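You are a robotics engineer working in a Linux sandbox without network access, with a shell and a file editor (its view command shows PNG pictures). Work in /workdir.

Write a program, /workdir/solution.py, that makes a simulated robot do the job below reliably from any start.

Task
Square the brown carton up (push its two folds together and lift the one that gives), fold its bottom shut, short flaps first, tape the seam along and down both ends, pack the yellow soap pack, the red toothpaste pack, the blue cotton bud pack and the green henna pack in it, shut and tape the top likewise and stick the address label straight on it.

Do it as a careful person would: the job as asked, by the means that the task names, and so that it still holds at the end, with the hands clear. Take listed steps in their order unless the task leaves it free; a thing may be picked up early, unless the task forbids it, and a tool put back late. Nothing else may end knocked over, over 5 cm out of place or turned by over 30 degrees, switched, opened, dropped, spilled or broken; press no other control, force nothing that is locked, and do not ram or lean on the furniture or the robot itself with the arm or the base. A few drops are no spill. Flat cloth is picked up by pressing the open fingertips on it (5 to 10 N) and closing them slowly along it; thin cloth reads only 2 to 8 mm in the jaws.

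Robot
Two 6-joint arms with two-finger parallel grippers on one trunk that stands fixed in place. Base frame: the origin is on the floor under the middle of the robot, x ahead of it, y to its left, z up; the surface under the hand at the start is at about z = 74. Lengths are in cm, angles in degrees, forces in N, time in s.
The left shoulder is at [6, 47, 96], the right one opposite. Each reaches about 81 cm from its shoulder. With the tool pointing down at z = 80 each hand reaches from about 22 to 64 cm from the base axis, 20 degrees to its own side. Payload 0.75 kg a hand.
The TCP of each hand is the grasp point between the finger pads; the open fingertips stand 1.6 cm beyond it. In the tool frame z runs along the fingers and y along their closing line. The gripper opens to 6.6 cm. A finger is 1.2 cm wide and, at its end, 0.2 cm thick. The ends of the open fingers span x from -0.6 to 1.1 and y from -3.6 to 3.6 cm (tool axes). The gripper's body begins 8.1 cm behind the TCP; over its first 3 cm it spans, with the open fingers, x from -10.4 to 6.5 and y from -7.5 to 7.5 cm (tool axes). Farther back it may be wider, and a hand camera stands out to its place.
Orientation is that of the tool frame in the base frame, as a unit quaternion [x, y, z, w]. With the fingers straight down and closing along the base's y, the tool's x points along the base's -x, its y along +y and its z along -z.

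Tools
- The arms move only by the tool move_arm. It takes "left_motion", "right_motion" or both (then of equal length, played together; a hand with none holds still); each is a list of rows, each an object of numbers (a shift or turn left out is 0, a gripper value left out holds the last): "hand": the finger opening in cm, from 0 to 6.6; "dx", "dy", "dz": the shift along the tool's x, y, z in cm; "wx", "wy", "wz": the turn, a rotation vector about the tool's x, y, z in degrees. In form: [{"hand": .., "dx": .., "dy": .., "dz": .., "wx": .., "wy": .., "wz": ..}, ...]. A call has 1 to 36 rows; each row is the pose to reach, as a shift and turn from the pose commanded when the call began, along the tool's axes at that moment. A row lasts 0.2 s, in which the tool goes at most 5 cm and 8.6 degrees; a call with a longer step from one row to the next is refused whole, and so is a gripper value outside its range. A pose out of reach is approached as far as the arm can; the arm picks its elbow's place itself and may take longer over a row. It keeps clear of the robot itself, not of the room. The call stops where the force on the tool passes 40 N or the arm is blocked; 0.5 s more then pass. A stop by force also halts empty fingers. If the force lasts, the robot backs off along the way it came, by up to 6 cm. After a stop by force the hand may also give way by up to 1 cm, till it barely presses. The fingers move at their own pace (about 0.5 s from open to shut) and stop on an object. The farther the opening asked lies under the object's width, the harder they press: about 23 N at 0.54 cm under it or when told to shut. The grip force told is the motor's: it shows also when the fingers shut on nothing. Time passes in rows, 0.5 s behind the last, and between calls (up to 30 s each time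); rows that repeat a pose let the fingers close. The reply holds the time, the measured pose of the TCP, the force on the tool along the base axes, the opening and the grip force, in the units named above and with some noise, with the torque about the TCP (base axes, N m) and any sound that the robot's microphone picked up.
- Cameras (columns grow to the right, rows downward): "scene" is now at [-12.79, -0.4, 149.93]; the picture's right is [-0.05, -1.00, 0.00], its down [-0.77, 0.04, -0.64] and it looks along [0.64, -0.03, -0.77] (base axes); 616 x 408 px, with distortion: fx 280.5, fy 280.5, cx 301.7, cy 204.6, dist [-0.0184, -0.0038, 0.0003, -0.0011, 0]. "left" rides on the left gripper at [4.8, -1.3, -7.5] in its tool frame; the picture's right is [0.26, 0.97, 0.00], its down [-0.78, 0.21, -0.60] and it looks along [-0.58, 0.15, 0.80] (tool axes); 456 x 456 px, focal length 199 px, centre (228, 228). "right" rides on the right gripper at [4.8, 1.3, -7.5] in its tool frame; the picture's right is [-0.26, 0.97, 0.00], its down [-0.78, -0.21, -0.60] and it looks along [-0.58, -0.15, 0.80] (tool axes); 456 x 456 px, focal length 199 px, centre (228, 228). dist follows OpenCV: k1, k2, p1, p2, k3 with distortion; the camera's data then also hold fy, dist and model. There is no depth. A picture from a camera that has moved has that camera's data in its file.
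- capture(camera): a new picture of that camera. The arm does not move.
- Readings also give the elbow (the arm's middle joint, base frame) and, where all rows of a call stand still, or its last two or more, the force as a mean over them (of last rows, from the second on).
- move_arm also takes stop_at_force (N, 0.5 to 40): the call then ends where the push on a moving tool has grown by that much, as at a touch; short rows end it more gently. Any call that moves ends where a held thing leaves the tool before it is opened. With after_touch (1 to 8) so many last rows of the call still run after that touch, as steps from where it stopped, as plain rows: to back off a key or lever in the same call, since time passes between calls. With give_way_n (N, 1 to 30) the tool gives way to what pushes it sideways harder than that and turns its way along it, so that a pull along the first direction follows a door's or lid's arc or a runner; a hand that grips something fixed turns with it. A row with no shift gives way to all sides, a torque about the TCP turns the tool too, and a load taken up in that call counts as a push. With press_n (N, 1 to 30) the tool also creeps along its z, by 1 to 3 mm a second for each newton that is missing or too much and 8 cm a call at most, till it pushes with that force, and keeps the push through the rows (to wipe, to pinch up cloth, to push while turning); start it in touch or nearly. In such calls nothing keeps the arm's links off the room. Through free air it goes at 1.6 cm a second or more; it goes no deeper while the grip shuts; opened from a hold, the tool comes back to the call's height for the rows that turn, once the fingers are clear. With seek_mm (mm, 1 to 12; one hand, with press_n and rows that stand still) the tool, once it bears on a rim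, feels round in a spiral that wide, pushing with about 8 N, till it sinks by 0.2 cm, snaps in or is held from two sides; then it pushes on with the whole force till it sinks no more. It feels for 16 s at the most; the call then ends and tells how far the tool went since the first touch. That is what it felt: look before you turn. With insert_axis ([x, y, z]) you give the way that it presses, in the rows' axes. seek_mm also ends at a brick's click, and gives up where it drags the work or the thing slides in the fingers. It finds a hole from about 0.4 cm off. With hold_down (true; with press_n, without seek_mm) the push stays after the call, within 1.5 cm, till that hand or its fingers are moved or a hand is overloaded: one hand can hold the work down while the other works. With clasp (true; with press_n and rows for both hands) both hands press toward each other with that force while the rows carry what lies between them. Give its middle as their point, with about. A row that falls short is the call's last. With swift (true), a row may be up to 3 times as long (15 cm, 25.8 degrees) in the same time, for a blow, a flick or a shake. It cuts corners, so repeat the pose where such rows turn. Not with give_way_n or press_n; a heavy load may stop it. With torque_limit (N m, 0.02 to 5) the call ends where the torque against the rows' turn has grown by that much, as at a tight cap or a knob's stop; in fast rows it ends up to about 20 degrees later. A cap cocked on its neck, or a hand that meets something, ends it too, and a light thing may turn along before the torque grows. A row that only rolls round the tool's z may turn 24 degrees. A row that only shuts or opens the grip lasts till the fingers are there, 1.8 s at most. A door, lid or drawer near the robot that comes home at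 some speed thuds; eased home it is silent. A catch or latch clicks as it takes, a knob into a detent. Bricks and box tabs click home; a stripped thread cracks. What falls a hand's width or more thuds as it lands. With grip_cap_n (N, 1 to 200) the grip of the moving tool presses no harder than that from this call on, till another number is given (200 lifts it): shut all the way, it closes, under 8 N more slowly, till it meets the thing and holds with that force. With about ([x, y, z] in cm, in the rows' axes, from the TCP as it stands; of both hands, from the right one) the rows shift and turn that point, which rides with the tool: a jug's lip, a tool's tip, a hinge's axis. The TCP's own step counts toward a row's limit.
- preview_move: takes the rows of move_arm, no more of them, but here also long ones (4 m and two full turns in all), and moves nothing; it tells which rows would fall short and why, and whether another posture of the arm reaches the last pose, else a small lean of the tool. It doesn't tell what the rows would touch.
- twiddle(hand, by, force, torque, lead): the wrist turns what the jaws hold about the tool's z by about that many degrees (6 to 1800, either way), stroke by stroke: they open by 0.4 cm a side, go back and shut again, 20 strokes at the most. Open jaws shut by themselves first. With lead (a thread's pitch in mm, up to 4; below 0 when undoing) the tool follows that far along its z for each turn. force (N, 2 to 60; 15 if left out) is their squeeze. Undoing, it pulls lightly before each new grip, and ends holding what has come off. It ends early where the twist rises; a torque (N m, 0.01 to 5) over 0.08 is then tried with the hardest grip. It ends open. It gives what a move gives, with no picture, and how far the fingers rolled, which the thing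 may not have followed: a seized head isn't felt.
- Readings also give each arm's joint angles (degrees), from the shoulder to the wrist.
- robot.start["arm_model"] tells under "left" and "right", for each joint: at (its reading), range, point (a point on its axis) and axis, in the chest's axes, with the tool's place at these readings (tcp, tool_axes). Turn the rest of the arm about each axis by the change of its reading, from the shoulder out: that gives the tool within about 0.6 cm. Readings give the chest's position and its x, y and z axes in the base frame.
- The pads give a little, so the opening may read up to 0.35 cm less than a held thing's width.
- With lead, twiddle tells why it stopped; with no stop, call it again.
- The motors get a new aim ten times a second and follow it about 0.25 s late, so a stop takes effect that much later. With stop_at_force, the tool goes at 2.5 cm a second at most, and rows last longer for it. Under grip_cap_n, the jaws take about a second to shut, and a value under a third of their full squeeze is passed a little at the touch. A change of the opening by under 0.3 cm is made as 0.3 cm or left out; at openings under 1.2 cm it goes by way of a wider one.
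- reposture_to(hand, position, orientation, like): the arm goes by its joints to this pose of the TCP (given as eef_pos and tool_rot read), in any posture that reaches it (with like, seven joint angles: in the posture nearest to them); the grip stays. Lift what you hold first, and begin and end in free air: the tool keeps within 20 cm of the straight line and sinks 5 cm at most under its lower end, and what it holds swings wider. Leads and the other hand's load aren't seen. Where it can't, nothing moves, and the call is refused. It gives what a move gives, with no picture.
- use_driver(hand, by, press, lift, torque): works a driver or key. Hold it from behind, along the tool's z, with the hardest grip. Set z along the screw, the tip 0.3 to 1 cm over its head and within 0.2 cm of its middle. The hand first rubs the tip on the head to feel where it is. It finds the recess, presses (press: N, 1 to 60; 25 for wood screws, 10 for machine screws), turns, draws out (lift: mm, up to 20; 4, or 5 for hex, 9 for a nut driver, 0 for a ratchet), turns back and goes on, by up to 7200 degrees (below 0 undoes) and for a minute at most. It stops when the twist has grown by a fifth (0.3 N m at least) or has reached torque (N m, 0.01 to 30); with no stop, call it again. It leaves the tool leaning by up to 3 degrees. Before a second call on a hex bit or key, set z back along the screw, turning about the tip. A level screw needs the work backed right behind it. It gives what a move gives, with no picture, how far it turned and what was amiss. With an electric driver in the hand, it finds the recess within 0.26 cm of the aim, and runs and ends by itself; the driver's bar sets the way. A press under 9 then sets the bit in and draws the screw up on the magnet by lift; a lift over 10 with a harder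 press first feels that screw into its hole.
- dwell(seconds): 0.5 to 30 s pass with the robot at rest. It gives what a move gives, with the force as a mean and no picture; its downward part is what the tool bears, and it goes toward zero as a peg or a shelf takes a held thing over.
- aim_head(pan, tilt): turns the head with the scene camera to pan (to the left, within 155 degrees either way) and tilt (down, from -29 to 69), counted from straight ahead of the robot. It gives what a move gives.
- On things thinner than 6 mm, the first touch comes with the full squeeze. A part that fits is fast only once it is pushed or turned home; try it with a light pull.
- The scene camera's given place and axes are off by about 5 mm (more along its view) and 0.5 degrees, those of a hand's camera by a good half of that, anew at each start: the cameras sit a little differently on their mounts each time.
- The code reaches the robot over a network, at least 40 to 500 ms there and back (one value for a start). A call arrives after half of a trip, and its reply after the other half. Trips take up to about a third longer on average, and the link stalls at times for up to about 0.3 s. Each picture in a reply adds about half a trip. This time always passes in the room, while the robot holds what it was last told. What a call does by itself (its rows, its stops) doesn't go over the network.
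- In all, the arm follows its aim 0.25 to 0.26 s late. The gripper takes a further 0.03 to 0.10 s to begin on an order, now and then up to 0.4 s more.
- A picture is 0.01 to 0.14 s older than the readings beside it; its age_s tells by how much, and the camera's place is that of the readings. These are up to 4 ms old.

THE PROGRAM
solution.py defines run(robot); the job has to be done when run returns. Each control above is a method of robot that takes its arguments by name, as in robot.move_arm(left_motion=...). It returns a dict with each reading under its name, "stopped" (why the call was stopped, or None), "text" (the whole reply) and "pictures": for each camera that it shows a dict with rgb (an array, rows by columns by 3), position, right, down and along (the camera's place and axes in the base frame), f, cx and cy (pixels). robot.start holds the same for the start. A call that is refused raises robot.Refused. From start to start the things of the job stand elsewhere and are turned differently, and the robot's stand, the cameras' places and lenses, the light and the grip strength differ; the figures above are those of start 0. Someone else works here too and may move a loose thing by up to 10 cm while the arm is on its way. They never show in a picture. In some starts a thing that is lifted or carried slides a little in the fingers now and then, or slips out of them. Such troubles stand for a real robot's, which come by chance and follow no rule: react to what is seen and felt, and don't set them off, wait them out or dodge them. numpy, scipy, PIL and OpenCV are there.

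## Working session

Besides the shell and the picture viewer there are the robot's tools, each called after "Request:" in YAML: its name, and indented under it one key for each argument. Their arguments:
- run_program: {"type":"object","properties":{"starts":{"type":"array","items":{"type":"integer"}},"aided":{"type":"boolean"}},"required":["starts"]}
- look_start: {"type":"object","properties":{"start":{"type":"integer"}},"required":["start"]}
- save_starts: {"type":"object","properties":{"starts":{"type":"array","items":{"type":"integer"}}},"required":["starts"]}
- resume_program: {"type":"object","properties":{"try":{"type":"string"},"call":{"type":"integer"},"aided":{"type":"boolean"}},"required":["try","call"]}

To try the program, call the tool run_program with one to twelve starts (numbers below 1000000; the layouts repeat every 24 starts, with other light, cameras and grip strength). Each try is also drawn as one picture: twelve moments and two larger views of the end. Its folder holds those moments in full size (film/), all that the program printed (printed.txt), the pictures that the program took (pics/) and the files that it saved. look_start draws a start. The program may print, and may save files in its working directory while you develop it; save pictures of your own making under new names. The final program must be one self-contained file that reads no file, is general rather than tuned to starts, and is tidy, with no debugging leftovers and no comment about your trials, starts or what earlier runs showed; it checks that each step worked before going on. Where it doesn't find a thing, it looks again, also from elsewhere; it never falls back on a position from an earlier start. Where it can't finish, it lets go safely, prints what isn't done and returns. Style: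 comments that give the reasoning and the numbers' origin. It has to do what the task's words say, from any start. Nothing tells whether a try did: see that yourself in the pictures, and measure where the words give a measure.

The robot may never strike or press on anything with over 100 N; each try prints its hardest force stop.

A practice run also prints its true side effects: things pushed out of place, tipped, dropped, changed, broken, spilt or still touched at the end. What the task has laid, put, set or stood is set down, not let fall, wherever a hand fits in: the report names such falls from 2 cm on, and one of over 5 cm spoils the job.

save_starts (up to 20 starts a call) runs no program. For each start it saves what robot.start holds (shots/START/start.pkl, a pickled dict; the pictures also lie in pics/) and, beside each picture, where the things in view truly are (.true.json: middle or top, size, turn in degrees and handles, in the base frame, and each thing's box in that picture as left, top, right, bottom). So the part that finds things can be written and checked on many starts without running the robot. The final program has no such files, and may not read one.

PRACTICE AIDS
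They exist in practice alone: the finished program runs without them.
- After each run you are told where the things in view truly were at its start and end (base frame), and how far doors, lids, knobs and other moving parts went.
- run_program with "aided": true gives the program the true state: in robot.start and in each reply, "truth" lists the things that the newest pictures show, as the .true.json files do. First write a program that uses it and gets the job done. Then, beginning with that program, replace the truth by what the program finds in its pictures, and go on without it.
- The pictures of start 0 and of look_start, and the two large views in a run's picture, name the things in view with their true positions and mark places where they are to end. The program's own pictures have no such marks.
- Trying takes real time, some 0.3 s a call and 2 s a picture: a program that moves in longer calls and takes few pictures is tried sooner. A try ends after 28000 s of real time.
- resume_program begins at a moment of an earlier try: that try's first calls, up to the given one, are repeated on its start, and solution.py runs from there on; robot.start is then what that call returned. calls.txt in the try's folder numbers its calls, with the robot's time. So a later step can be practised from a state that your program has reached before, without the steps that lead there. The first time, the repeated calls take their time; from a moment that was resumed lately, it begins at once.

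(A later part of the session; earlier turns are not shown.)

```bash
cd /workdir && sed -n 1,330p src/job.py
```

```text
# ---------------------------------------------------------------- the job

TIP = vec(0.25, 0, 1.6)              # the middle of the fingers' ends, in the tool frame
NO_FORCE = vec(0, 0, 0)
STIFFNESS = vec(50, 260, 230, 60, 150, 10)      # of the joints in N m/rad, from their lag under known loads
PARK = {side: (vec(40, 46 * SIDE[side], 104), aim(0, 65)) for side in SIDE}    # clear of the scene camera's view
GUN_GRIP = vec(-4.3, -1.56, -0.3)
END = LENGTH / 2 + CARD + 1.5        # from the carton's middle to the roller's on an end wall
# For the left hand: the fingers' azimuth, dip and roll, and the camera's distance. They turn all joints widely.
VIEWPOINTS = ((-90, 40, 135, 28), (-70, 25, 180, 28), (-110, 55, 0, 28), (-45, 70, 45, 28), (-45, 70, -90, 22))
OWN_FLAP = {"left": LEFT, "right": RIGHT}


def crease_torque(angle, rest):
    """N cm that bend a long flap from its rest to that angle: friction, then a spring that yields after 27 degrees."""
    return 6 + 1.2 * min(angle - rest, 0.28 * angle + 19.4)


def together(steps):
    """A list of {side: pose} as {side: list of poses}."""
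    return {side: [step[side] for step in steps] for side in steps[0]}


def within_reach(side, points, R, axis, most=45, spare=3.0):
    """R turned about the axis by the least angle that brings all fingertip points well within reach."""
    def to_spare(deg):
        Q = turn(axis, deg) @ R
        return min(arm_postures(side, p - Q @ TIP, Q)[1] for p in points)
    angles = sorted(range(-most, most + 1), key=abs)
    return turn(axis, next((a for a in angles if to_spare(a) >= spare), None) or
                (0 if to_spare(0) >= spare else max(angles, key=to_spare))) @ R


def upturned_heading(yaw, poses):
    """With the hand upside down and pointing straight away from its shoulder, the right wrist is at its stop.
    Gives the heading nearest to yaw, and right of it, at which poses(heading) leave the wrist 8 degrees."""
    return next((h for h in yaw - np.arange(20)
                 if all(-167 < arm_postures("right", *pose[:2])[0][0][3] < 0 for pose in poses(h))), yaw - 20)


def gun_axes(along, pitch):
    """The gun's axes when it is drawn toward that azimuth, its handle raised by pitch ahead of the roller."""
    d = heading(along)
    x, y = -cos(pitch) * d - sin(pitch) * UP, -sin(pitch) * d + cos(pitch) * UP
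    return np.column_stack([x, y, np.cross(x, y)])


class Job:
    def __init__(self, robot):
        self.robot = robot
        self.arms = Arms(robot)
        self.eyes = Eyes(self.arms)
        self.box = self.gun_home = self.pack_home = None
        self.turned = None                  # how the carton would stand if a turn under way came to its end

    # ------------------------------------------------------------ moving

    def touch(self, side, point, R, force=NO_FORCE, grip=None, at=TIP):
        """The command that puts a point of the hand there and lets it push with that force. The force
        readings are mostly friction, but the joints are springs, so a force is a known lead of the command."""
        q = posture(side, point - R @ at, R, near=self.arms.joints(side), margin=-10)
        J = jacobian(side, q)
        torque = (J[:3].T @ force + J[3:].T @ np.cross(R @ at, force)) / 100
        return (*arm_chain(side, q + np.degrees(torque / STIFFNESS))[:2], grip)

    def where(self, side, at=TIP):
        p, R = self.arms.pose(side)
        return p + R @ at

    def go(self, **how):
        why = self.arms.go(**how)
        if why:
            raise Trouble(why)

    def travel(self, **how):
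        why = self.arms.travel(**how)
        if why:
            raise Trouble(why)

    def shifted(self, side, by, grip=None):
        return self.arms.cmd[side][0] + by, self.arms.cmd[side][1], grip

    def off(self, side, *moves, grip=None):
        """Waypoints that ease a pressing hand back to where it is, and move it on from there."""
        p, R = self.arms.pose(side)
        return [(p + by, R, grip) for by in (0, *moves)]

    def settle(self, side, within=0.15):
        """Brings a free hand the last millimetres to where it is meant to be."""
        for _ in range(2):
            if np.linalg.norm(self.arms.pose(side)[0] - self.arms.cmd[side][0]) > within:
                self.arms.trim(side)
                self.go(step=1, **{side: self.arms.cmd[side]})

    def jaws(self, side, opening, rows=3):
        self.go(step=1, hold=rows - 1, **{side: (*self.arms.cmd[side], opening)})

    def park(self, *sides):
        self.travel(**{side: PARK[side] for side in sides or SIDE})

    def look(self, expected=None, *loose):
        """Finds the carton, as expected or as it was before. loose: the flaps that may have moved."""
        expected = expected or self.box
        others = [box for box in (self.box, self.turned) if box and box.stance != expected.stance]
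        self.box, self.turned = self.eyes.carton(expected, loose, *others), None
        return self.box

    def point_camera(self, side, point, toward, dip, roll, distance):
        """Turns a hand's camera on a point. The angles are those of the left hand, and mirrored for the right."""
        R = aim(SIDE[side] * toward, dip, SIDE[side] * roll)
        origin, axes = self.eyes.mount[side]
        # The point goes a little above the picture's middle, since the fingers hide its lower half.
        self.travel(**{side: (point - R @ (origin + distance * axes @ unit([0, -0.15, 1])), R, 6.6)})
        self.arms.wait(0.5)

    def find(self, side, what, finder):
        """Looks for a thing with the scene camera and, if need be, from above with the hand on that side."""
        found = finder("scene")
        for ahead, aside in ((6, 42), (12, 32)):
            if not found:
                # Aimed at the table's front, the picture's free half shows all that lies behind.
                self.point_camera(side, vec(self.eyes.edge + ahead, aside * SIDE[side], TABLE), -40, 58, 180, 36)
                found = finder(side)
                self.park(side)
                found = found or finder("scene")
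        if not found:
            raise Trouble(f"the {what} is not to be seen")
        return found

    def approach(self, side, what, finder, hand):
        """Brings a hand over a thing, guided by its own camera, and gives the thing's place.
        hand(place, height) is the hand's pose that high over it."""
        for attempt in range(4):
            place = self.find(side, what, finder)
            self.travel(**{side: hand(place, 11)})
            place = finder(side, place)
            if place:
                self.go(**{side: [hand(place, 11), hand(place, 4)]})
                place = finder(side, place)
            if place:
                self.go(step=1.5, **{side: hand(place, 3)})
                self.settle(side)
                return place
            self.go(**{side: self.shifted(side, 6 * UP)})
            self.park(side)
        raise Trouble(f"the {what} is not to be found from close by")

    def confirm(self):
        """Someone may have moved the carton while the hands were on their way."""
        if not self.eyes.still_there(self.box):
            raise Trouble("the carton has been moved")

    def attempts(self, what, done, step, tries=3):
        """Repeats a step until the picture after it shows it done."""
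        for attempt in range(tries):
            if done():
                return
            try:
                step(attempt)
            except Trouble as trouble:
                print(f"{what}: {trouble}")
                self.withdraw()
                self.look(self.box, *(() if self.box.stance == LYING else range(4)))
        if not done():
            raise Trouble(f"{what} did not work")

    def withdraw(self):
        for attempt in range(3):
            try:
                return self.clear_hands()
            except Trouble as trouble:
                print(f"withdrawing: {trouble}")
        raise Trouble("the hands can't get clear")

    def clear_hands(self):
        """Lets go of the carton, puts back what a hand holds, and parks the hands."""
        gun = self.arms.loaded and not self.pack_home and self.arms.opening("right") > 1.5
        pack = self.pack_home and self.arms.opening("left") > 2.5
        self.arms.loaded = bool(gun or pack)
        if gun:
            # The left hand keeps its hold on the carton until the tape has parted.
            at = self.where("right", self.roller) - self.box.top
            out = math.copysign(2.5, at @ self.box.u) * self.box.u * (at[2] < 1)
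            self.arms.go(step=1, right=self.off("right", out, out + max(9 - at[2], 0) * UP))
        # Both hands ease off together, or the other would shoot the carton away.
        self.arms.go(step=0.7, **{side: self.arms.pose(side) for side in SIDE})
        if pack:
            self.put_pack_back()
        for side in ["left"] if gun else SIDE:
            p, R = self.arms.pose(side)
            if p[2] < 101:
                self.arms.go(step=1, hold=2, **{side: (p, R, 3 if 0.3 < self.arms.opening(side) < 3 else None)})
                back = p - 4 * R[:, 2] + 2 * UP
                self.arms.go(**{side: [(back, R), (vec(back[0], back[1] + 4 * SIDE[side], max(back[2], 101)), R)]})
            self.arms.travel(**{side: PARK[side]})
        if gun:
            self.put_gun_back()
        self.pack_home = None

    # ------------------------------------------------------------ the steps

    def calibrate(self):
        """Each hand's camera looks at the flat carton from five sides."""
        box = self.eyes.flat_carton()
        shots = [self.eyes.shot("scene")]
        for side in SIDE:
            for viewpoint in VIEWPOINTS:
                with suppress(OutOfReach):
                    self.point_camera(side, box.corners().mean((0, 1)), *viewpoint)
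                    shots.append(self.eyes.shot(side))
            self.park(side)
        if not self.eyes.flat_carton().near(box, 0.5, 2):
            raise Trouble("the carton has been moved")
        # Shadows and the fingers spoil about a sixth of the outline.
        if self.eyes.calibrate(shots, box) < 0.65:
            raise Trouble("the cameras don't agree on where the carton is")

    def survey(self):
        # The head is turned a little for each new try, and then stays as it is.
        for pan, tilt in ((0, 48), (8, 52), (-8, 44)):
            try:
                self.arms.call(self.robot.aim_head, pan=pan, tilt=tilt)
                self.park()
                self.calibrate()
                edge = self.eyes.table_edge()
                break
            except Trouble as trouble:
                print(f"finding the carton: {trouble}")
        else:
            raise Trouble("the carton can't be found")
        packs = [self.find("left", name, partial(self.eyes.pack, name)) for name in PACKS]
        packs_side = min((centre + block(0, *size) @ turn(UP, yaw).T)[:, 1].min() for centre, yaw, size in packs)
        # The hands press on the carton 7.5 cm from its middle, and that point must lie over the table.
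        # Nearer than 39 cm, the hand cameras would meet the robot's own platform.
        x = max(39.0, edge + 7.5)
        far = x - 39
        # The left hand needs 7.5 cm between its fold and the packs; the gun's board leaves no more on the right.
        self.flat_place = Carton(LYING, max(34.0, edge + 7), min(packs_side - 18.5, 6), -90, corner=2)
        self.stand_place = Carton(INVERTED, x, -5, -90)
        # The gun reaches both end walls only with the carton to the right, its far end turned right too.
        self.tape_place = dict(x=x, y=-11 - 0.2 * far, yaw=-32 - 0.8 * far)
        # The left hand reaches down into the carton only if it stands near the middle.
        self.pack_place = dict(x=x, y=-2.5 + 0.75 * far, yaw=-20)
        # The right wrist bends far enough to lay the label only if the seam points straight ahead.
        self.label_place = dict(x=42.5, y=-8, yaw=0)
        self.box = self.eyes.flat_carton()

    def square_up(self):
        def step(attempt):
            if self.box.corner > 12:
                return self.overbend()
            if not self.box.near(self.flat_place, 1, 4):
                self.slide_flat()
            if self.box.corner <= 12 and self.box.near(self.flat_place, 1.5, 6):
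                self.lift_fold(attempt)
        self.attempts("squaring the carton up", lambda: self.box.corner > 83, step, tries=9)

    def slide_flat(self):
        """Draws the flat carton to where the hands have room beside both its folds."""
        def hands(box, height, force, lead=NO_FORCE):
            middle = vec(box.x, box.y, TABLE) + WIDTH / 2 * box.u
            poses = {}
            for side, s in SIDE.items():
                point = middle - s * 12 * box.u + (1.1 - 0.05 * s + height) * UP
                R = aim(box.yaw + 90 - 90 * s, dips[side])
                poses[side] = self.touch(side, point, R, lead - force * UP, 5)
            return poses
        dips = {}
        for side, s in SIDE.items():
            point = vec(self.box.x, self.box.y, TABLE + 6) + (WIDTH / 2 - s * 12) * self.box.u
            R = within_reach(side, [point], aim(self.box.yaw + 90 - 90 * s, 80), self.box.n, most=30)
            dips[side] = math.degrees(math.atan2(-R[2, 2], s * R[:, 2] @ self.box.u))
        start, goal = self.box, self.flat_place
        self.travel(**hands(start, 5, 0))
        self.confirm()
        self.go(step=0.7, **hands(start, 0, 4))
        # The drag on the table is about 1.5 N for each hand.
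        lead = 1.5 * unit(level(goal.centre - start.centre))
        self.go(step=1, swing=3, **together([hands(start.between(goal, k), 0, 4, lead) for k in (0.5, 1)]))
        self.go(step=1.5, **{side: self.off(side, 9 * UP) for side in SIDE})
        self.park()
        self.look(goal)

    def lift_fold(self, attempt):
        """Pushes the two folds together and lifts the right one. The carton opens only if the push goes through
        its creases, to about 2 mm. The left jaws are ajar so that, with one fingertip on the table, the other
        is at that height. The right crease is 0.9 cm up, and the right hand is set to it by its readings."""
        box = self.box
        u = box.u
        left = lambda point, force=NO_FORCE: self.touch("left", point, aim(box.yaw, 63, -90), force, 0.5)
        right = lambda point, force=NO_FORCE, dip=64: self.touch("right", point, aim(box.yaw + 180, dip, 90), force, 0)
        # The left fingers come down 0.8 cm clear of their fold, on its near part, where the arms are stiffer.
        stop = vec(box.x, box.y, TABLE + 0.2) - (LENGTH / 2 + 1.25) * u - 2.5 * box.n
        span, height = LENGTH + WIDTH + 0.7, TABLE + (0.8, 0.92, 0.7)[attempt % 3]
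        facing = lambda gap: level(stop + (span + gap) * u) + height * UP
        self.travel(left=left(stop + 5 * UP), right=right(facing(1.7) + 5 * UP))
        self.confirm()
        self.go(step=0.7, left=left(stop + 0.5 * UP), right=right(facing(1.7) + 0.3 * UP))
        self.settle("left")
        self.go(step=0.3, left=left(stop, -6 * UP), right=right(facing(1.4)))
        stop, error = self.where("left"), 0
        for gap in (1.2, 1, 0.8, 0.4, 0.1):
            error += 0.8 * (self.where("right")[2] - height)
            self.go(step=0.3, right=right(facing(gap) - error * UP))
        fold, harder = facing(0) - error * UP, min(1.1 + 0.1 * attempt, 1.45)
        self.go(step=0.5, left=left(stop, 11 * harder * u - 6 * UP), right=right(fold, -11 * harder * u))
        stop, fold = self.where("left"), self.where("right")
        # The push that the creases need falls fast as the carton opens.
        for angle, push, dip in ((6, 11, 64), (10, 10, 65), (16, 7, 67), (25, 4, 70), (40, 3, 70), (60, 2, 70), (74, 2, 70)):
            point = (fold + WIDTH * ((cos(angle) - 1) * u + (sin(angle) - sin(2)) * UP)
                     - 1.5 * np.clip((angle - 25) / 35, 0, 1) * UP)
            self.go(step=1, swing=5, left=left(stop, harder * push * u - 4 * UP),
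                    right=right(point, -harder * push * u + (3 if angle < 45 else 1) * UP, dip))
            # By now the folds should have come 1.8 cm nearer to each other.
            if angle == 40 and math.dist(self.where("left"), self.where("right")) > math.dist(stop, fold) - 0.7:
                self.go(step=1, right=[right(fold + 5 * UP, -4 * u), right(fold, -4 * u)])
                raise Trouble("the carton came up flat")
        self.arms.wait(2)
        self.go(step=1, left=self.off("left"), right=self.shifted("right", 9 * u))
        self.go(step=2, left=self.off("left", -2 * u + 3 * UP, -4 * u + 14 * UP),
                right=[self.shifted("right", 2 * u + UP), self.shifted("right", 3 * u + 8 * UP)])
        self.park()
        self.look(box.but(corner=27))

    def overbend(self):
        """The creases spring back by about 44 degrees, so the carton is bent on to their stop at 135.
        The raised fold rides between the open right fingers, and the left ones keep the carton from sliding."""
        box = self.box
```

```bash
cd /workdir && sed -n 331,620p src/job.py
```

```text
        u = box.u
        foot = vec(box.x, box.y, TABLE + CARD) - LENGTH / 2 * u
        room = np.clip(foot[1] - 1.5, 0, 11)

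        def fold(angle, shift):
            return (foot + (LENGTH + shift) * u + WIDTH * (cos(angle) * u + sin(angle) * UP)
                    + CARD * (UP + math.tan(math.radians(min(angle, 100) / 2)) * u))

        def stop(shift, dip, gap=0.0, height=0.7, force=0):
            return self.touch("left", foot + (shift - 0.6 - gap) * u + height * UP, aim(box.yaw, dip, -90), force * u, 0)

        def groove(angle, shift, dip, push, press):
            """With the jaws 4 cm open, the fold touches the upper finger and the wall the lower one's end.
            push turns the wall; press runs along it, and gives the carton its grip on the table."""
            wall, slope = cos(angle) * u + sin(angle) * UP, max(angle, dip)
            point = (fold(angle, shift) - 4 * cos(dip) / sin(slope) * (cos(slope) * u + sin(slope) * UP)
                     + 2 * cos(dip) * UP - (2 * sin(dip) + 0.5) * u)
            force = push * (cos(angle) * UP - sin(angle) * u) + (angle < 70) * UP - press * (wall if angle < 125 else UP)
            return self.touch("right", point, aim(box.yaw + 180, dip, 90), force, 4)

        R = aim(box.yaw + 180, 55, 90)
        dip = np.interp(box.corner, (45, 90), (61, 45))
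        beside = lambda depth: self.touch("right", fold(box.corner, 0) + depth * R[:, 2], R, grip=6)
        self.travel(then=dict(left=[stop(0, dip), stop(room, 52), stop(room, 45)]), left=stop(0, dip, 2, 12), right=beside(-8))
        self.confirm()
        self.go(step=1.5, left=[stop(0, dip, 1.2, 0.8), stop(0, dip)], right=[beside(-2), beside(2.5)])
        # The creases take about 5 N. The left hand stays until the wall leans on it, for the table's friction
        # holds the carton only from about 95 degrees on.
        for angle, share, left_dip, push, press in ((box.corner + 6, 0, dip, 2, 0), (45, 0.2, 61, 3, 0), (60, 0.5, 60, 4, 1),
                                                    (75, 0.8, 54, 4.5, 3), (90, 1, 45, 5, 8), (102, 1, 44, 5, 13)):
            if angle >= box.corner + 6:
                self.go(step=1, swing=5, left=stop(share * room, left_dip, force=push), right=groove(angle, share * room, 55, push, press))
        self.arms.wait(2)
        before = self.where("right")
        self.go(step=1, left=self.off("left", -2 * u + UP, -3 * u + 4.5 * UP, -12 * u + 16 * UP))
        if np.linalg.norm(self.where("right") - before) > 1.2:
            raise Trouble("the carton slid away")
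        for angle, dip, push, press in ((110, 55, 4, 11), (122, 60, 3, 6), (139, 70, 2, 2), (115, 60, 1, 0), (90, 55, 0, 0)):
            self.go(step=1, swing=5, hold=25 * (angle > 135), right=groove(angle, room, dip, push, press))
        self.go(step=1.5, right=self.shifted("right", 8 * u + 6 * UP))
        self.park()
        self.look(box.but(x=box.x + room * u[0], y=box.y + room * u[1], corner=91))

    def stand_up(self):
        """Clasps the end walls and turns the carton bottom up: the two left fingers turn it, and it pivots
        on the closed right ones."""
        def step(attempt):
            start, goal = self.box, self.stand_place.but(corner=self.box.corner)

            def hands(k, force, gap=0.0, lift=0.0):
                yaw = start.yaw + k * (goal.yaw - start.yaw)
                u = heading(yaw)
                v, n = (turn(u, -90 * k) @ w for w in (heading(yaw + 90), UP))
                c = start.centre + k * (goal.centre - start.centre)
                c[2] = TABLE + (WIDTH / 2 + CARD) * cos(90 * k) + (RIM_LONG + FLAP) * sin(90 * k) + lift
                turning = np.column_stack([v, n, u]) @ turn([0, 1, 0], 20 * k)
                return dict(left=self.touch("left", c - (11.8 + gap) * u + 2 * n, turning, force * u, 6.6),
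                            right=self.touch("right", c + (11.8 + gap) * u + 2 * n, aim(yaw + 180, 30), -force * u, 0))
            # The clasp creeps about 2 cm under the carton's weight, hence the 4 cm of lift.
            way = together([hands(k, 8, lift=4) for k in np.linspace(0, 1, 10)])
            self.travel(then=way, **hands(0, 0, 3, 9))
            self.confirm()
            self.go(**hands(0, 0, 2.2))
            self.go(step=1, **hands(0, 8))
            self.turned = goal
            self.go(step=1.5, swing=5, **way)
            self.go(step=0.7, **hands(1, 8))
            self.go(step=1, **hands(1, 0, 3))
            self.go(**hands(1, 0, 8, 10))
            self.park()
            self.look(goal)
        self.attempts("standing the carton up", lambda: self.box.stance == INVERTED, step)

    def straddle(self, box, side, out, height, grip, lean=0):
        """A hand pointing down over an end wall, one finger inside it and one outside. It stands left of
        the middle, so that its camera fits between the long flaps, and leans toward its own shoulder."""
        R = turn(box.u, -SIDE[side] * lean) @ frame_zy(-UP, -box.u)
        point = box.centre - SIDE[side] * (11.2 + out) * box.u + (RIM_SHORT + height) * UP + 2.4 * box.n
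        return self.touch(side, point, R, grip=grip)

    # Out from the wall and up from its rim: the inner finger sweeps the flap in and then down.
    SWEEP = ((5.5, 5), (2, 4.6), (0, 3), (-0.3, 0.5), (0, -2.2))

    def fold_bottom_short_flaps(self):
        """Pinches each short flap flat against its wall, and slides the carton to the taping place in that
        grip. The flaps then spring back to under level; any higher, the long ones would jam on their edges."""
        def step(attempt):
            start, goal = self.box, self.box.but(**self.tape_place)
            hands = lambda k, *how: {side: self.straddle(start.between(goal, k), side, *how) for side in SIDE}
            way = together([hands(k, 0, -2.2, 0.6) for k in np.linspace(0, 1, 8)])
            self.travel(then=way, **hands(0, 7, 9, 6.6))
            self.confirm()
            self.go(step=1, **together([hands(0, out, height, 6.6) for out, height in self.SWEEP]))
            self.go(hold=2, **hands(0, 0, -2.2, 0.6))
            self.go(step=1, swing=4, hold=10, **way)
            self.go(step=1.5, **together([hands(1, 0, -2.2, grip) for grip in (2, 4, 6)] + [hands(1, 0, 2.5, 6, 10)]))
            self.go(**hands(1, 1, 12, 6, 32))
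            self.park()
            self.look(goal.but(flaps=(106, 106, 0, 0)), NEAR, FAR)
        self.attempts("folding the short flaps", lambda: min(self.box.flaps[:2]) > 80, step)

    def shift_to(self, place):
        """Slides the carton to that place, clasped by its long walls. The right hand is open, and its two
        fingers set the carton's direction."""
        def step(attempt):
            start, goal = self.box, self.box.but(**place)
            overhang = FLAP * sin(max(0, -min(start.flaps[2:])))
            # Low, to pass under flaps that are spread; else steep, so that the hand camera clears the gun.
            height, dips = (1.3, (28, 38)) if overhang > 2 else (0 if start.stance == INVERTED else 2.3, (40, 30, 58))

            def hands(k, force, gap=0.0, lift=0.0):
                box = start.between(goal, k)
                middle, out = box.centre + (height + lift) * UP, (8.25 + gap) * box.n
                return dict(left=self.touch("left", middle + out, aim(box.yaw - 60, min(dip, 33)), -force * box.n, 0),
                            right=self.touch("right", middle - out, aim(box.yaw + 90, dip), force * box.n, 6.6))
            for dip in (*dips, dips[0]):
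                way = together([hands(k, 8) for k in np.linspace(0, 1, 7)])
                if ease("right", way["right"] + [hands(k, 0, 3.5, 8)["right"] for k in (1, 0)]) > 10:
                    break
            self.travel(then=way, **hands(0, 0, 3.5 + overhang, 11 + 4 * (start.stance == INVERTED)))
            self.confirm()
            self.go(**together([hands(0, 0, 3 + overhang), hands(0, 0, 2.5)]))
            self.go(step=1, **hands(0, 8))
            self.go(step=1.5, swing=4, **way)
            self.go(step=1, **hands(1, 0, 3))
            self.go(**together([hands(1, 0, 3 + overhang, 1), hands(1, 0, 3.5 + overhang, 12)]))
            self.park()
            self.look(goal)
        self.attempts("moving the carton", lambda: self.box.near(self.box.but(**place), 2.5, 6), step)

    def on_long_flap(self, side, angle, push=1.0, gap=0.0):
        """Closed fingers near the edge of the long flap on the hand's own side, with that share of the
        push that the crease needs."""
        box = self.box
        rest = box.flaps[OWN_FLAP[side]]
        angle = max(angle, rest)
        point, normal = box.on_flap(OWN_FLAP[side], angle, 5.8)
        if box.stance == UPRIGHT and side == "right":
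            # In line with where the left hand holds the carton, or it would swing round that point.
            point = point - 4 * box.u
        R = aim(box.yaw - 90 * SIDE[side] + (25 if side == "left" else 5), np.interp(angle, (-50, 0, 90), (20, 30, 42)))
        # A fingertip is 1.7 cm wide, so its corner touches first.
        return self.touch(side, point + (gap + 0.85 * abs(R[:, 0] @ normal)) * normal, R,
                          -push * crease_torque(angle, rest) / 5.8 * normal, 0)

    def fold_long_flaps(self, *sides):
        """Comes at the flaps from the side, under them if they are spread, and keeps them pressed flat.
        The carton slides more easily than a flap folds, so one alone needs the other hand pressing it down."""
        near = {side: self.on_long_flap(side, -90, 0, 1.2) for side in sides}
        back = lambda out, up: {side: (p + out * SIDE[side] * self.box.n + up * UP, R, 0) for side, (p, R, _) in near.items()}
        first = min(self.box.flaps[OWN_FLAP[side]] for side in sides)
        way = together([{side: self.on_long_flap(side, angle, push) for side in sides}
                        for angle, push in ((first, 1), (-35, 1), (-18, 1), (0, 1), (15, 1), (30, 1), (50, 0.9), (70, 0.7), (90, 0.9))
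                        if angle >= first])
        self.travel(then=way, **back(5, 10))
        if len(sides) == 2:
            self.confirm()
        self.go(**together([back(4, 0), near]))
        self.go(step=1, **way)

    def fold_top_short_flaps(self):
        """The packs leave room to overbend the far flap only. The left hand keeps the near one down
        on the packs, which also keeps the carton still, until a long flap lies over it."""
        box = self.box
        # The left hand is turned so that its body stays 3 cm clear of where the right flap's corner will pass.
        R = aim(box.yaw - 18, 45)

        def on_near_flap(angle, radius, force, gap=0.0):
            point, normal = box.on_flap(NEAR, angle, radius)
            return self.touch("left", point + 2.7 * box.n + (gap + 0.85 * abs(R[:, 0] @ normal)) * normal, R, -force * normal, 0)
        far_hand = lambda *how: self.straddle(box, "right", *how, lean=12)
        self.travel(left=on_near_flap(0, 9, 0, 5), right=far_hand(6, 9, 6.6))
        self.confirm()
        self.go(left=on_near_flap(0, 5.5, 0, 2), right=far_hand(*self.SWEEP[0], 6.6))
        # The right hand only braces the carton until the left one bears on the packs.
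        self.go(step=1, left=[on_near_flap(*how) for how in ((30, 5.5, 4), (60, 5.5, 4), (90, 5.2, 5), (106, 5, 22))],
                right=[far_hand(2.6, 4.6, 6.6), far_hand(2.6, 4.6, 6.6), far_hand(3.2, 4.8, 6.6)])
        self.go(step=1, right=[far_hand(out, height, 6.6) for out, height in self.SWEEP[1:]])
        self.jaws("right", 0.6)
        self.arms.wait(5)
        # Wall and flap together are 0.7 cm thick.
        pinched = self.arms.opening("right") < 1.3
        self.go(step=1.5, right=[far_hand(0, -2.2, grip) for grip in (2, 4, 6)] + [far_hand(0, 4, 6), far_hand(0, 10, 6)])
        if not pinched:
            raise Trouble("a pack is in the far flap's way")

    def shut(self):
        """Folds the long flaps over the short ones. They spring half open again, less so after 15 s flat."""
        def step(attempt):
            self.shift_to(self.tape_place)
            short_open = self.box.stance == UPRIGHT and min(self.box.flaps[:2]) < 78
            if short_open:
                self.spread_long_flaps()
            box = self.box
            if short_open:
                self.fold_top_short_flaps()
                self.fold_long_flaps("right")
                self.go(step=1, right=self.on_long_flap("right", 90, 2.1))
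                self.go(step=1.5, left=self.off("left", 2.5 * UP - 1.5 * box.u, 5 * UP - 6 * box.u, 14 * UP - 6 * box.u + 3 * box.n))
                self.fold_long_flaps("left")
            else:
                self.fold_long_flaps(*SIDE)
            self.arms.wait(12)
            self.box = box.but(flaps=(90, 90, 0, 0))
            self.go(step=1.5, **together([{side: self.on_long_flap(side, *how) for side in SIDE} for how in ((75, 0.3), (50, 0, 1.5))]))
            self.go(**{side: self.shifted(side, 5 * UP + 7 * s * box.n) for side, s in SIDE.items()})
            self.park()
            self.look(box.but(flaps=(95, 95, 54, 54)), LEFT, RIGHT)
        self.attempts("folding the long flaps", lambda: min(self.box.flaps[2:]) > 42, step)

    def hold_flaps(self, press):
        """The left hand presses the flaps shut at the near end, one finger on each."""
        box = self.box
        hand = lambda lift, force, grip: self.touch("left", box.top - 6.5 * box.u + (0.6 + lift) * UP, aim(box.yaw, 45), -force * UP, grip)
        self.travel(left=hand(9, 0, 6))
        self.confirm()
        self.go(step=1, left=[hand(4, 0, 6), hand(2, 7, 5.5), hand(0, press, 5)])
        self.box = box.but(flaps=(90,) * 4)

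    # ------------------------------------------------------------ taping

    def take_gun(self):
        """Takes the handle like a pencil, close to the roll. The gun then tips in the jaws until the
        handle's end rests against the hand, which makes the hold firm."""
        def hand(place, height):
            centre, yaw = place
            grip = centre + turn(UP, yaw) @ GUN_GRIP
            # Where the hand can't take the gun's heading, the closing jaws turn the gun to theirs.
            yaw = upturned_heading(yaw, lambda h: [(grip, aim(h, 48, 180))])
            return grip + height * UP, aim(yaw, 48, 180), 6

        for attempt in range(3):
            place = self.approach("right", "tape gun", self.eyes.gun, hand)
            self.gun_home = self.gun_home or place
            self.go(step=1, right=hand(place, 0))
            self.jaws("right", 0, 4)
            if 1.7 < self.arms.opening("right") < 2.5:
                self.arms.loaded = True
                self.gun_in_hand = aim(0, 38, 180).T
                self.roller = self.gun_in_hand @ (ROLLER - GUN_GRIP)
                self.go(step=1.5, right=self.shifted("right", 4 * UP))
                self.travel(right=self.shifted("right", 11 * UP))
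                return self.sight_gun()
            self.jaws("right", 6)
            self.go(right=hand(place, 12))
            self.park("right")
        raise Trouble("the tape gun can't be gripped")

    def sight_gun(self):
        seen = self.eyes.held_gun(self.roller, self.gun_in_hand)
        if not seen:
            raise Trouble("the tape gun is not in the hand")
        self.roller, self.gun_in_hand = seen

    def twist(self, force):
        """The gun twists about the hand's axis, so that the roller gives way by 0.37 cm for each newton."""
        way = unit(np.cross(UP, self.roller))
        return -0.37 * (force @ way) * way

    def with_gun(self, point, axes, force=NO_FORCE):
        R = axes @ self.gun_in_hand.T
        return self.touch("right", point, R, force, at=self.roller + self.twist(R.T @ force))

    def put_gun_back(self):
        def lying(yaw, height):
            p, R, _ = self.with_gun(centre + turn(UP, yaw) @ ROLLER + height * UP, turn(UP, yaw))
            # Nearer than 35 cm, the hand's cameras would meet the robot's own body.
            return vec(max(p[0], 35.2), p[1], p[2]), R

        def over_home(height):
            return lying(upturned_heading(yaw, lambda h: [lying(h, 0), lying(h, 11)]), height)

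        box, (centre, yaw) = self.box, self.gun_home
        if self.where("right", self.roller)[1] > centre[1] + 8:
            # By way of the carton's top: the gun swings low on the direct way, and the elbow swings wide on a nearer one.
            self.travel(right=self.with_gun(box.top + 15 * UP - 3 * box.n + 3 * box.u, gun_axes(box.yaw + 180, 70)))
        self.travel(right=over_home(13))
        self.sight_gun()
        self.go(step=1.5, right=[over_home(11), over_home(3)])
        self.arms.go(step=0.7, right=over_home(-0.3))
        self.arms.loaded = False
        self.gun_home = None
        self.jaws("right", 5)
        self.go(right=self.shifted("right", 11 * UP))
        self.park("right")

    def roller_at(self, along, height, pitch, force=NO_FORCE):
        """along: from the middle of the carton's top toward the robot."""
        box = self.box
        return self.with_gun(box.top - along * box.u + height * UP + self.aside * box.n, gun_axes(box.yaw + 180, pitch), force)
```

```bash
cd /workdir && sed -n 621,904p src/job.py
```

```text
    def follow_gun(self, force):
        """The gun may pivot in the jaws, which takes the roller off the seam."""
        roller, _ = self.eyes.held_gun(self.roller, self.gun_in_hand) or (self.roller, None)
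        across = self.gun_in_hand[:, 2]
        self.roller = self.roller + ((roller - self.roller - self.twist(self.arms.cmd["right"][1].T @ force)) @ across) * across

    def tape_far_wall(self):
        """The gun leans over the roller, so that the plate behind it clears the rim. The tape takes only
        in line with the seam, and is then heard unrolling."""
        u, roller = self.box.u, self.roller_at
        self.go(step=1.5, right=[roller(-15.5, 2, 94), roller(-15.5, 0, 100)])
        self.sight_gun()
        self.arms.trim("right")
        push = 5
        for self.aside in (0, 1.4, -1.4, 0):
            self.go(step=1.5, right=roller(-14.8, -5.8, 111))
            self.arms.heard = ""
            # The roller must not sink while it is pressed on, for the tape parts where its way turns round.
            self.go(step=0.7, hold=6, right=roller(-END, -4, 111, -push * u))
            self.go(step=0.5, right=roller(-END, 0.5, 109, -push * u))
            # Where the wall really is: the arm and the gun share the give like two springs in a row.
            lead = END - (self.arms.cmd["right"][0] + self.arms.cmd["right"][1] @ self.roller - self.box.top) @ u
            gone = END - (self.where("right", self.roller) - self.box.top) @ u
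            slid = np.clip(gone - 0.31 * push * (lead - gone) / (lead - 0.31 * push), -2, 2)
            self.box = self.box.but(x=self.box.x - slid * u[0], y=self.box.y - slid * u[1])
            if "rip" in self.arms.heard:
                return
            self.go(step=1, right=roller(-14.8, -0.5, 109))
        raise Trouble("the tape does not stick to the far wall")

    def tape_near_wall(self):
        """Pressed on within 1 cm of the rim, the roller would catch there, so it starts lower."""
        u, roller, first = self.box.u, self.roller_at, self.aside
        self.go(step=0.5, right=[roller(11.5, 1.5, 31, -3 * UP - u), roller(13.6, 2.2, 28)])
        self.sight_gun()
        for self.aside in (first, first + 1.4, first - 1.4):
            self.go(step=0.7, right=[roller(13.6, 0.3, 26), roller(13.4, -1.5, 25)])
            self.arms.heard = ""
            self.go(step=0.5, right=[roller(END, -2.2, 25, 6 * u), roller(END, -5.8, 25, 6 * u)])
            if "rip" in self.arms.heard:
                return
            self.go(step=0.7, right=roller(13.8, -4, 25))
        raise Trouble("the tape does not stick to the near wall")

    def lay_strip(self, press):
        """One strip: up the far wall, along the seam and down the near wall. The left hand holds the flaps
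        shut at the near end and, once the tape has passed the middle, from the side. Its fingers slip on
        card, so the carton stays put only by its friction on the table: 0.35 of the hand's press."""
        u, n, roller = self.box.u, self.box.n, self.roller_at
        side_hold = lambda aside, lift, force: self.touch("left", self.box.top + 3 * u + aside * n + (0.5 + lift) * UP,
                                                          aim(self.box.yaw - 46, 40), -force * UP, 0)
        self.aside, down = 0.0, -5 * UP - u
        way = [roller(-13, -5, 111), roller(0, 1, 80), roller(11, 1, 35), roller(13, -4, 25)]
        self.travel(then=dict(right=way), right=roller(-15.5, 6, 86))
        self.tape_far_wall()
        self.go(step=0.7, right=[roller(-END, 1.5, 106, -2 * u), roller(-12.4, 3, 102), roller(-10.3, 2.7, 96)])
        self.go(step=0.7, right=[roller(-9.5, 1.4, 92, -5 * UP), roller(1.5, 1.4, 80, down)])
        self.go(step=2, left=self.off("left", 2.5 * UP, 3 * UP - 3 * u + 12 * n))
        self.travel(left=side_hold(9, 3, 0))
        self.go(step=1, left=[side_hold(5.2, 1.5, 0), side_hold(5.2, 0, press - 6)])
        self.follow_gun(down)
        self.go(step=0.8, right=[roller(6, 1.4, 60, down), roller(10, 1.5, 36, down)])
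        self.go(step=1, left=[side_hold(5.2, 1, 0), side_hold(1.5, 1, 0), side_hold(1.5, 0, press)])
        self.follow_gun(down)
        self.tape_near_wall()
        # The tape parts at the blade once the gun has drawn some 8 cm of it free.
        self.arms.go(step=1, right=[roller(14, -4, 40), roller(17, -3, 58)])

    def tape(self):
        def step(attempt):
            self.shut()
            self.shift_to(self.tape_place)
            # Bottom up, the carton stands on two flaps, which sway from about 20 N on.
            press = 17 if self.box.stance == INVERTED else 22
            self.hold_flaps(press)
            self.take_gun()
            self.lay_strip(press)
            self.arms.go(step=2, right=self.roller_at(17, 8, 60))
            self.go(step=2, left=self.off("left", 3 * UP, 7 * UP + 8 * self.box.n))
            self.park("left")
            self.put_gun_back()
            self.look()
        self.attempts("taping", lambda: self.eyes.taped(self.box), step)

    # ------------------------------------------------------------ filling

    def turn_over(self):
        """Clasps the long walls and turns the carton end over end: the right hand rolls, the left is the pivot."""
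        def step(attempt):
            start, goal = self.box, Carton(UPRIGHT, **self.pack_place)

            def hands(k, force, gap=0.0, lift=0.0):
                box = start.between(goal, k)
                rolled = turn(box.n, 180 * (k - 1))
                clear = max((RIM_LONG + FLAP) * cos(180 * k), -(RIM_LONG + CARD) * cos(180 * k)) + 11.35 * sin(180 * k)
                c = vec(box.x, box.y, TABLE + clear + lift) + rolled @ UP
                return dict(left=self.touch("left", c + (8.25 + gap) * box.n, aim(box.yaw - 64, 32), -force * box.n, 0),
                            right=self.touch("right", c - (8.25 + gap) * box.n, turn(box.n, 10) @ rolled @ aim(box.yaw + 90, 28 * (2 * k - 1)),
                                             force * box.n, 6.6))
            way = together([hands(k, 10, lift=3.5) for k in np.linspace(0, 1, 16)] + [hands(1, 10, lift=2)])
            self.travel(then=way, **hands(0, 0, 3.5, 8))
            self.confirm()
            self.go(**hands(0, 0, 2.5))
            self.go(step=1, **hands(0, 10))
            self.turned = goal
            # The clasp creeps under the carton's weight, so the turn is done in 4 s.
            self.go(step=4, swing=14, options=dict(swift=True), **way)
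            self.go(step=0.7, **hands(1, 10))
            self.go(step=1, **hands(1, 0, 3))
            self.go(**hands(1, 0, 5, 14))
            self.park()
            self.look(goal)
        self.attempts("turning the carton over", lambda: self.box.stance == UPRIGHT, step)

    def spread_long_flaps(self):
        """Bends both long flaps outward, since the hand is as wide as the carton."""
        def step(attempt):
            box = self.box

            def hands(angle, radius, gap, push=0.0):
                poses = {}
                for side, which in OWN_FLAP.items():
                    point, normal = box.on_flap(which, angle or np.clip(box.flaps[which], 0, 25), radius)
                    force = push * crease_torque(-angle, 0) / radius
                    R = aim(box.yaw - 90 * SIDE[side], 68, 90)
                    if side == "left":
                        R = turn(box.n, -15) @ R
                    poses[side] = self.touch(side, point - (CARD + gap) * normal, R, force * normal, 0)
                return poses
            way = together([hands(*how) for how in ((0, 5, 2.8), (0, 5, 1.5, 1), (-30, 5, 0.5, 0.7), (-55, 5, 0, 0.7), (-95, 5, 0, 0.7))])
            self.travel(then=way, **hands(0, 11, 3))
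            self.confirm()
            self.go(step=1, **way)
            self.go(step=1.5, **together([hands(-70, 6, 1), hands(-50, 8, 2), hands(-15, 13, 1)]))
            self.park()
            self.look(box.but(flaps=(0, 0, -48, -48)), LEFT, RIGHT)
        self.attempts("spreading the flaps", lambda: max(self.box.flaps[2:]) < -30, step)

    def take_pack(self, name):
        def hand(place, height):
            centre, yaw, size = place
            grip = centre + (size[2] / 2 - 0.5) * UP
            return grip + height * UP, within_reach("left", [grip + 16 * UP], aim(yaw, 82), heading(yaw + 90), most=20), 6.6

        for attempt in range(3):
            place = self.approach("left", name, partial(self.eyes.pack, name), hand)
            self.go(step=1, left=hand(place, 0))
            self.jaws("left", 0, 4)
            # A pack that has fallen may lie on its side.
            if min(abs(self.arms.opening("left") - across) for across in place[2][1:]) < 0.5:
                self.arms.loaded, self.pack_home = True, self.arms.cmd["left"]
                self.go(left=self.shifted("left", 16.5 * UP))
                return place
            self.jaws("left", 6.6)
            self.go(left=hand(place, 12))
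            self.park("left")
        raise Trouble(f"the {name} can't be gripped")

    def put_pack_back(self):
        p, R = self.pack_home
        self.go(left=[self.shifted("left", (96 - self.arms.cmd["left"][0][2]) * UP), (p + 17 * UP, R), (p + 3 * UP, R)])
        self.arms.go(step=1, left=(p, R))
        self.arms.loaded, self.pack_home = False, None
        self.jaws("left", 6.6)
        self.go(left=(p + 12 * UP, R))

    def pack(self, name, aside, floor):
        """Two packs side by side and two on top of them, all lengthwise and toward the near end, so that
        the far flap can swing down past them."""
        def step(attempt):
            self.shift_to(self.pack_place)
            self.spread_long_flaps()
            if attempt:
                # The pack may have slipped out of the fingers over the carton.
                R = aim(self.box.yaw, 82)
                self.travel(left=(level(self.box.centre + 22 * self.box.n) + 98 * UP, R, 6))
                self.go(left=(level(self.box.centre - 3 * self.box.u) + 96 * UP, R))
                if look_inside():
                    return
            _, yaw, (_, _, height) = self.take_pack(name)
            box, width = self.look(), self.arms.opening("left")
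            # The hand leans toward the carton's middle, so that the outer finger's knuckle clears the wall.
            R = turn(box.u, math.copysign(10, aside)) @ turn(UP, box.yaw - yaw) @ self.arms.cmd["left"][1]
            place = box.centre - 2.3 * box.u + aside * box.n + (floor + height - 0.5 - RIM_SHORT) * UP
            above = lambda z: (place - (z - place[2]) * vec(*(R[:2, 2] * 0.3), -1), R)
            # In between the short flaps, which reach as high as the hand can carry the pack.
            self.go(left=[(level(box.centre - box.u + 14 * box.n) + 95.5 * UP, R), above(94)])
            self.confirm()
            self.go(step=1.5, left=above(88))
            self.settle("left")
            self.go(step=1, left=(place, R))
            self.arms.loaded, self.pack_home = False, None
            self.jaws("left", width + 0.8)
            self.go(step=2, left=above(95))
            look_inside()

        def look_inside():
            nonlocal packed
            packed = self.eyes.packed(name, self.box, TABLE + floor + 3)
            self.go(left=self.shifted("left", vec(0, 22, 3)))
            self.park("left")
            return packed
        packed = False
        self.attempts(f"packing the {name}", lambda: packed, step)

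    def fill(self):
        for name, aside, floor in zip(PACKS, (2.7, -3.0, 2.9, -3.0), (0.1, 0.1, 3.3, 3.3)):
            self.pack(name, aside, floor)
        self.look()

    # ------------------------------------------------------------ the label

    def take_label(self):
        """Pinches the end that overhangs the feeder, and peels the label off upward."""
        def hand(before, height, grip):
            point = centre - before * heading(yaw) + height * UP
            # Close to the shoulder, the wrist clears the robot's body only if the hand is steeper.
            return self.touch("right", point, aim(yaw, np.clip(20 + 2.4 * (39.5 - point[0]), 20, 44), 90), grip=grip)

        centre, yaw = self.find("right", "label", self.eyes.label)
        self.arms.repost("right", arm_postures("right", *hand(8, 9, 6.6)[:2])[0][1])
        self.go(hold=2, right=hand(8, 8, 6.6))
        # The hand's camera tells the place better, the scene camera the direction.
        close = self.eyes.label("right", (centre, yaw))
        if not close or math.dist(close[0], centre) > 2.2:
            raise Trouble("the label is not where it was seen")
        centre = close[0]
        self.go(right=hand(8, 0, 3))
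        self.settle("right")
        self.go(step=1, right=hand(4, 0, 3))
        self.jaws("right", 0, 4)
        self.go(step=0.7, right=[hand(4 + back, up, 0) for back, up in ((1, 2), (2.5, 5), (3, 9))])

    def label(self):
        """Lays the label along the seam on the right flap. It hangs from the fingers at 30 degrees, so its
        far end touches first, and the left hand holds that end while the right one lets go."""
        def step(attempt):
            nonlocal held
            on_the_way = vec(42, -35, 98), aim(0, 20, 90)
            if held:
                self.arms.repost("right", arm_postures("right", *on_the_way)[0][1])
            else:
                self.shift_to(self.label_place)
                self.take_label()
            box, held = self.box, True
            place = box.top - 3.1 * box.n - 3.6 * box.u
            hand = lambda up: self.touch("right", place + up * (UP + 0.13 * box.u), aim(box.yaw, 14, 90))
            self.go(step=2, right=[on_the_way, hand(9)])
            self.confirm()
            held = self.eyes.held_label(self.where("right"), box)
            if not held:
                raise Trouble("the label is not in the hand")
            self.go(step=0.7, right=hand(0.7))
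            dab = lambda along, aside, lift, force=0: self.touch("left", box.top + along * box.u + aside * box.n + lift * UP,
                                                                 aim(box.yaw - 60, 45), -force * UP, 0)
            self.travel(left=dab(4.5, -2.3, 6))
            self.go(step=1, left=dab(4.5, -2.3, 0, 6))
            self.jaws("right", 1)
            held = False
            # The label's glue holds the lower finger until it has drawn back by 4 cm.
            self.go(step=0.7, right=[self.shifted("right", -4.5 * box.u), self.shifted("right", -7 * box.u + 5 * UP)])
            self.go(right=[self.shifted("right", 10 * UP), self.shifted("right", 10 * UP + vec(12, -28, 0))])
            self.go(step=1, left=dab(4.5, -2.3, 3))
            for along in (2, -1, -4):
                self.go(step=1.5, left=[dab(along, -3.2, 2.5), dab(along, -3.2, 0, 5), dab(along, -3.2, 2.5)])
            self.go(left=self.shifted("left", 8 * UP))
            self.park("left")
            self.confirm()
        held = False
        self.attempts("sticking the label on", lambda: self.eyes.label_on(self.box), step)
        if abs(self.eyes.label_on(self.box)[1] - self.box.yaw) > 7:
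            raise Trouble("the label is not straight")

    def steps(self):
        return [("finding the carton", self.survey),
                ("squaring the carton up", self.square_up),
                ("standing it bottom up", self.stand_up),
                ("folding the bottom's short flaps", self.fold_bottom_short_flaps),
                ("shutting and taping the bottom", self.tape),
                ("turning it over", self.turn_over),
                ("packing", self.fill),
                ("shutting and taping the top", self.tape),
                ("sticking the label on", self.label)]
```

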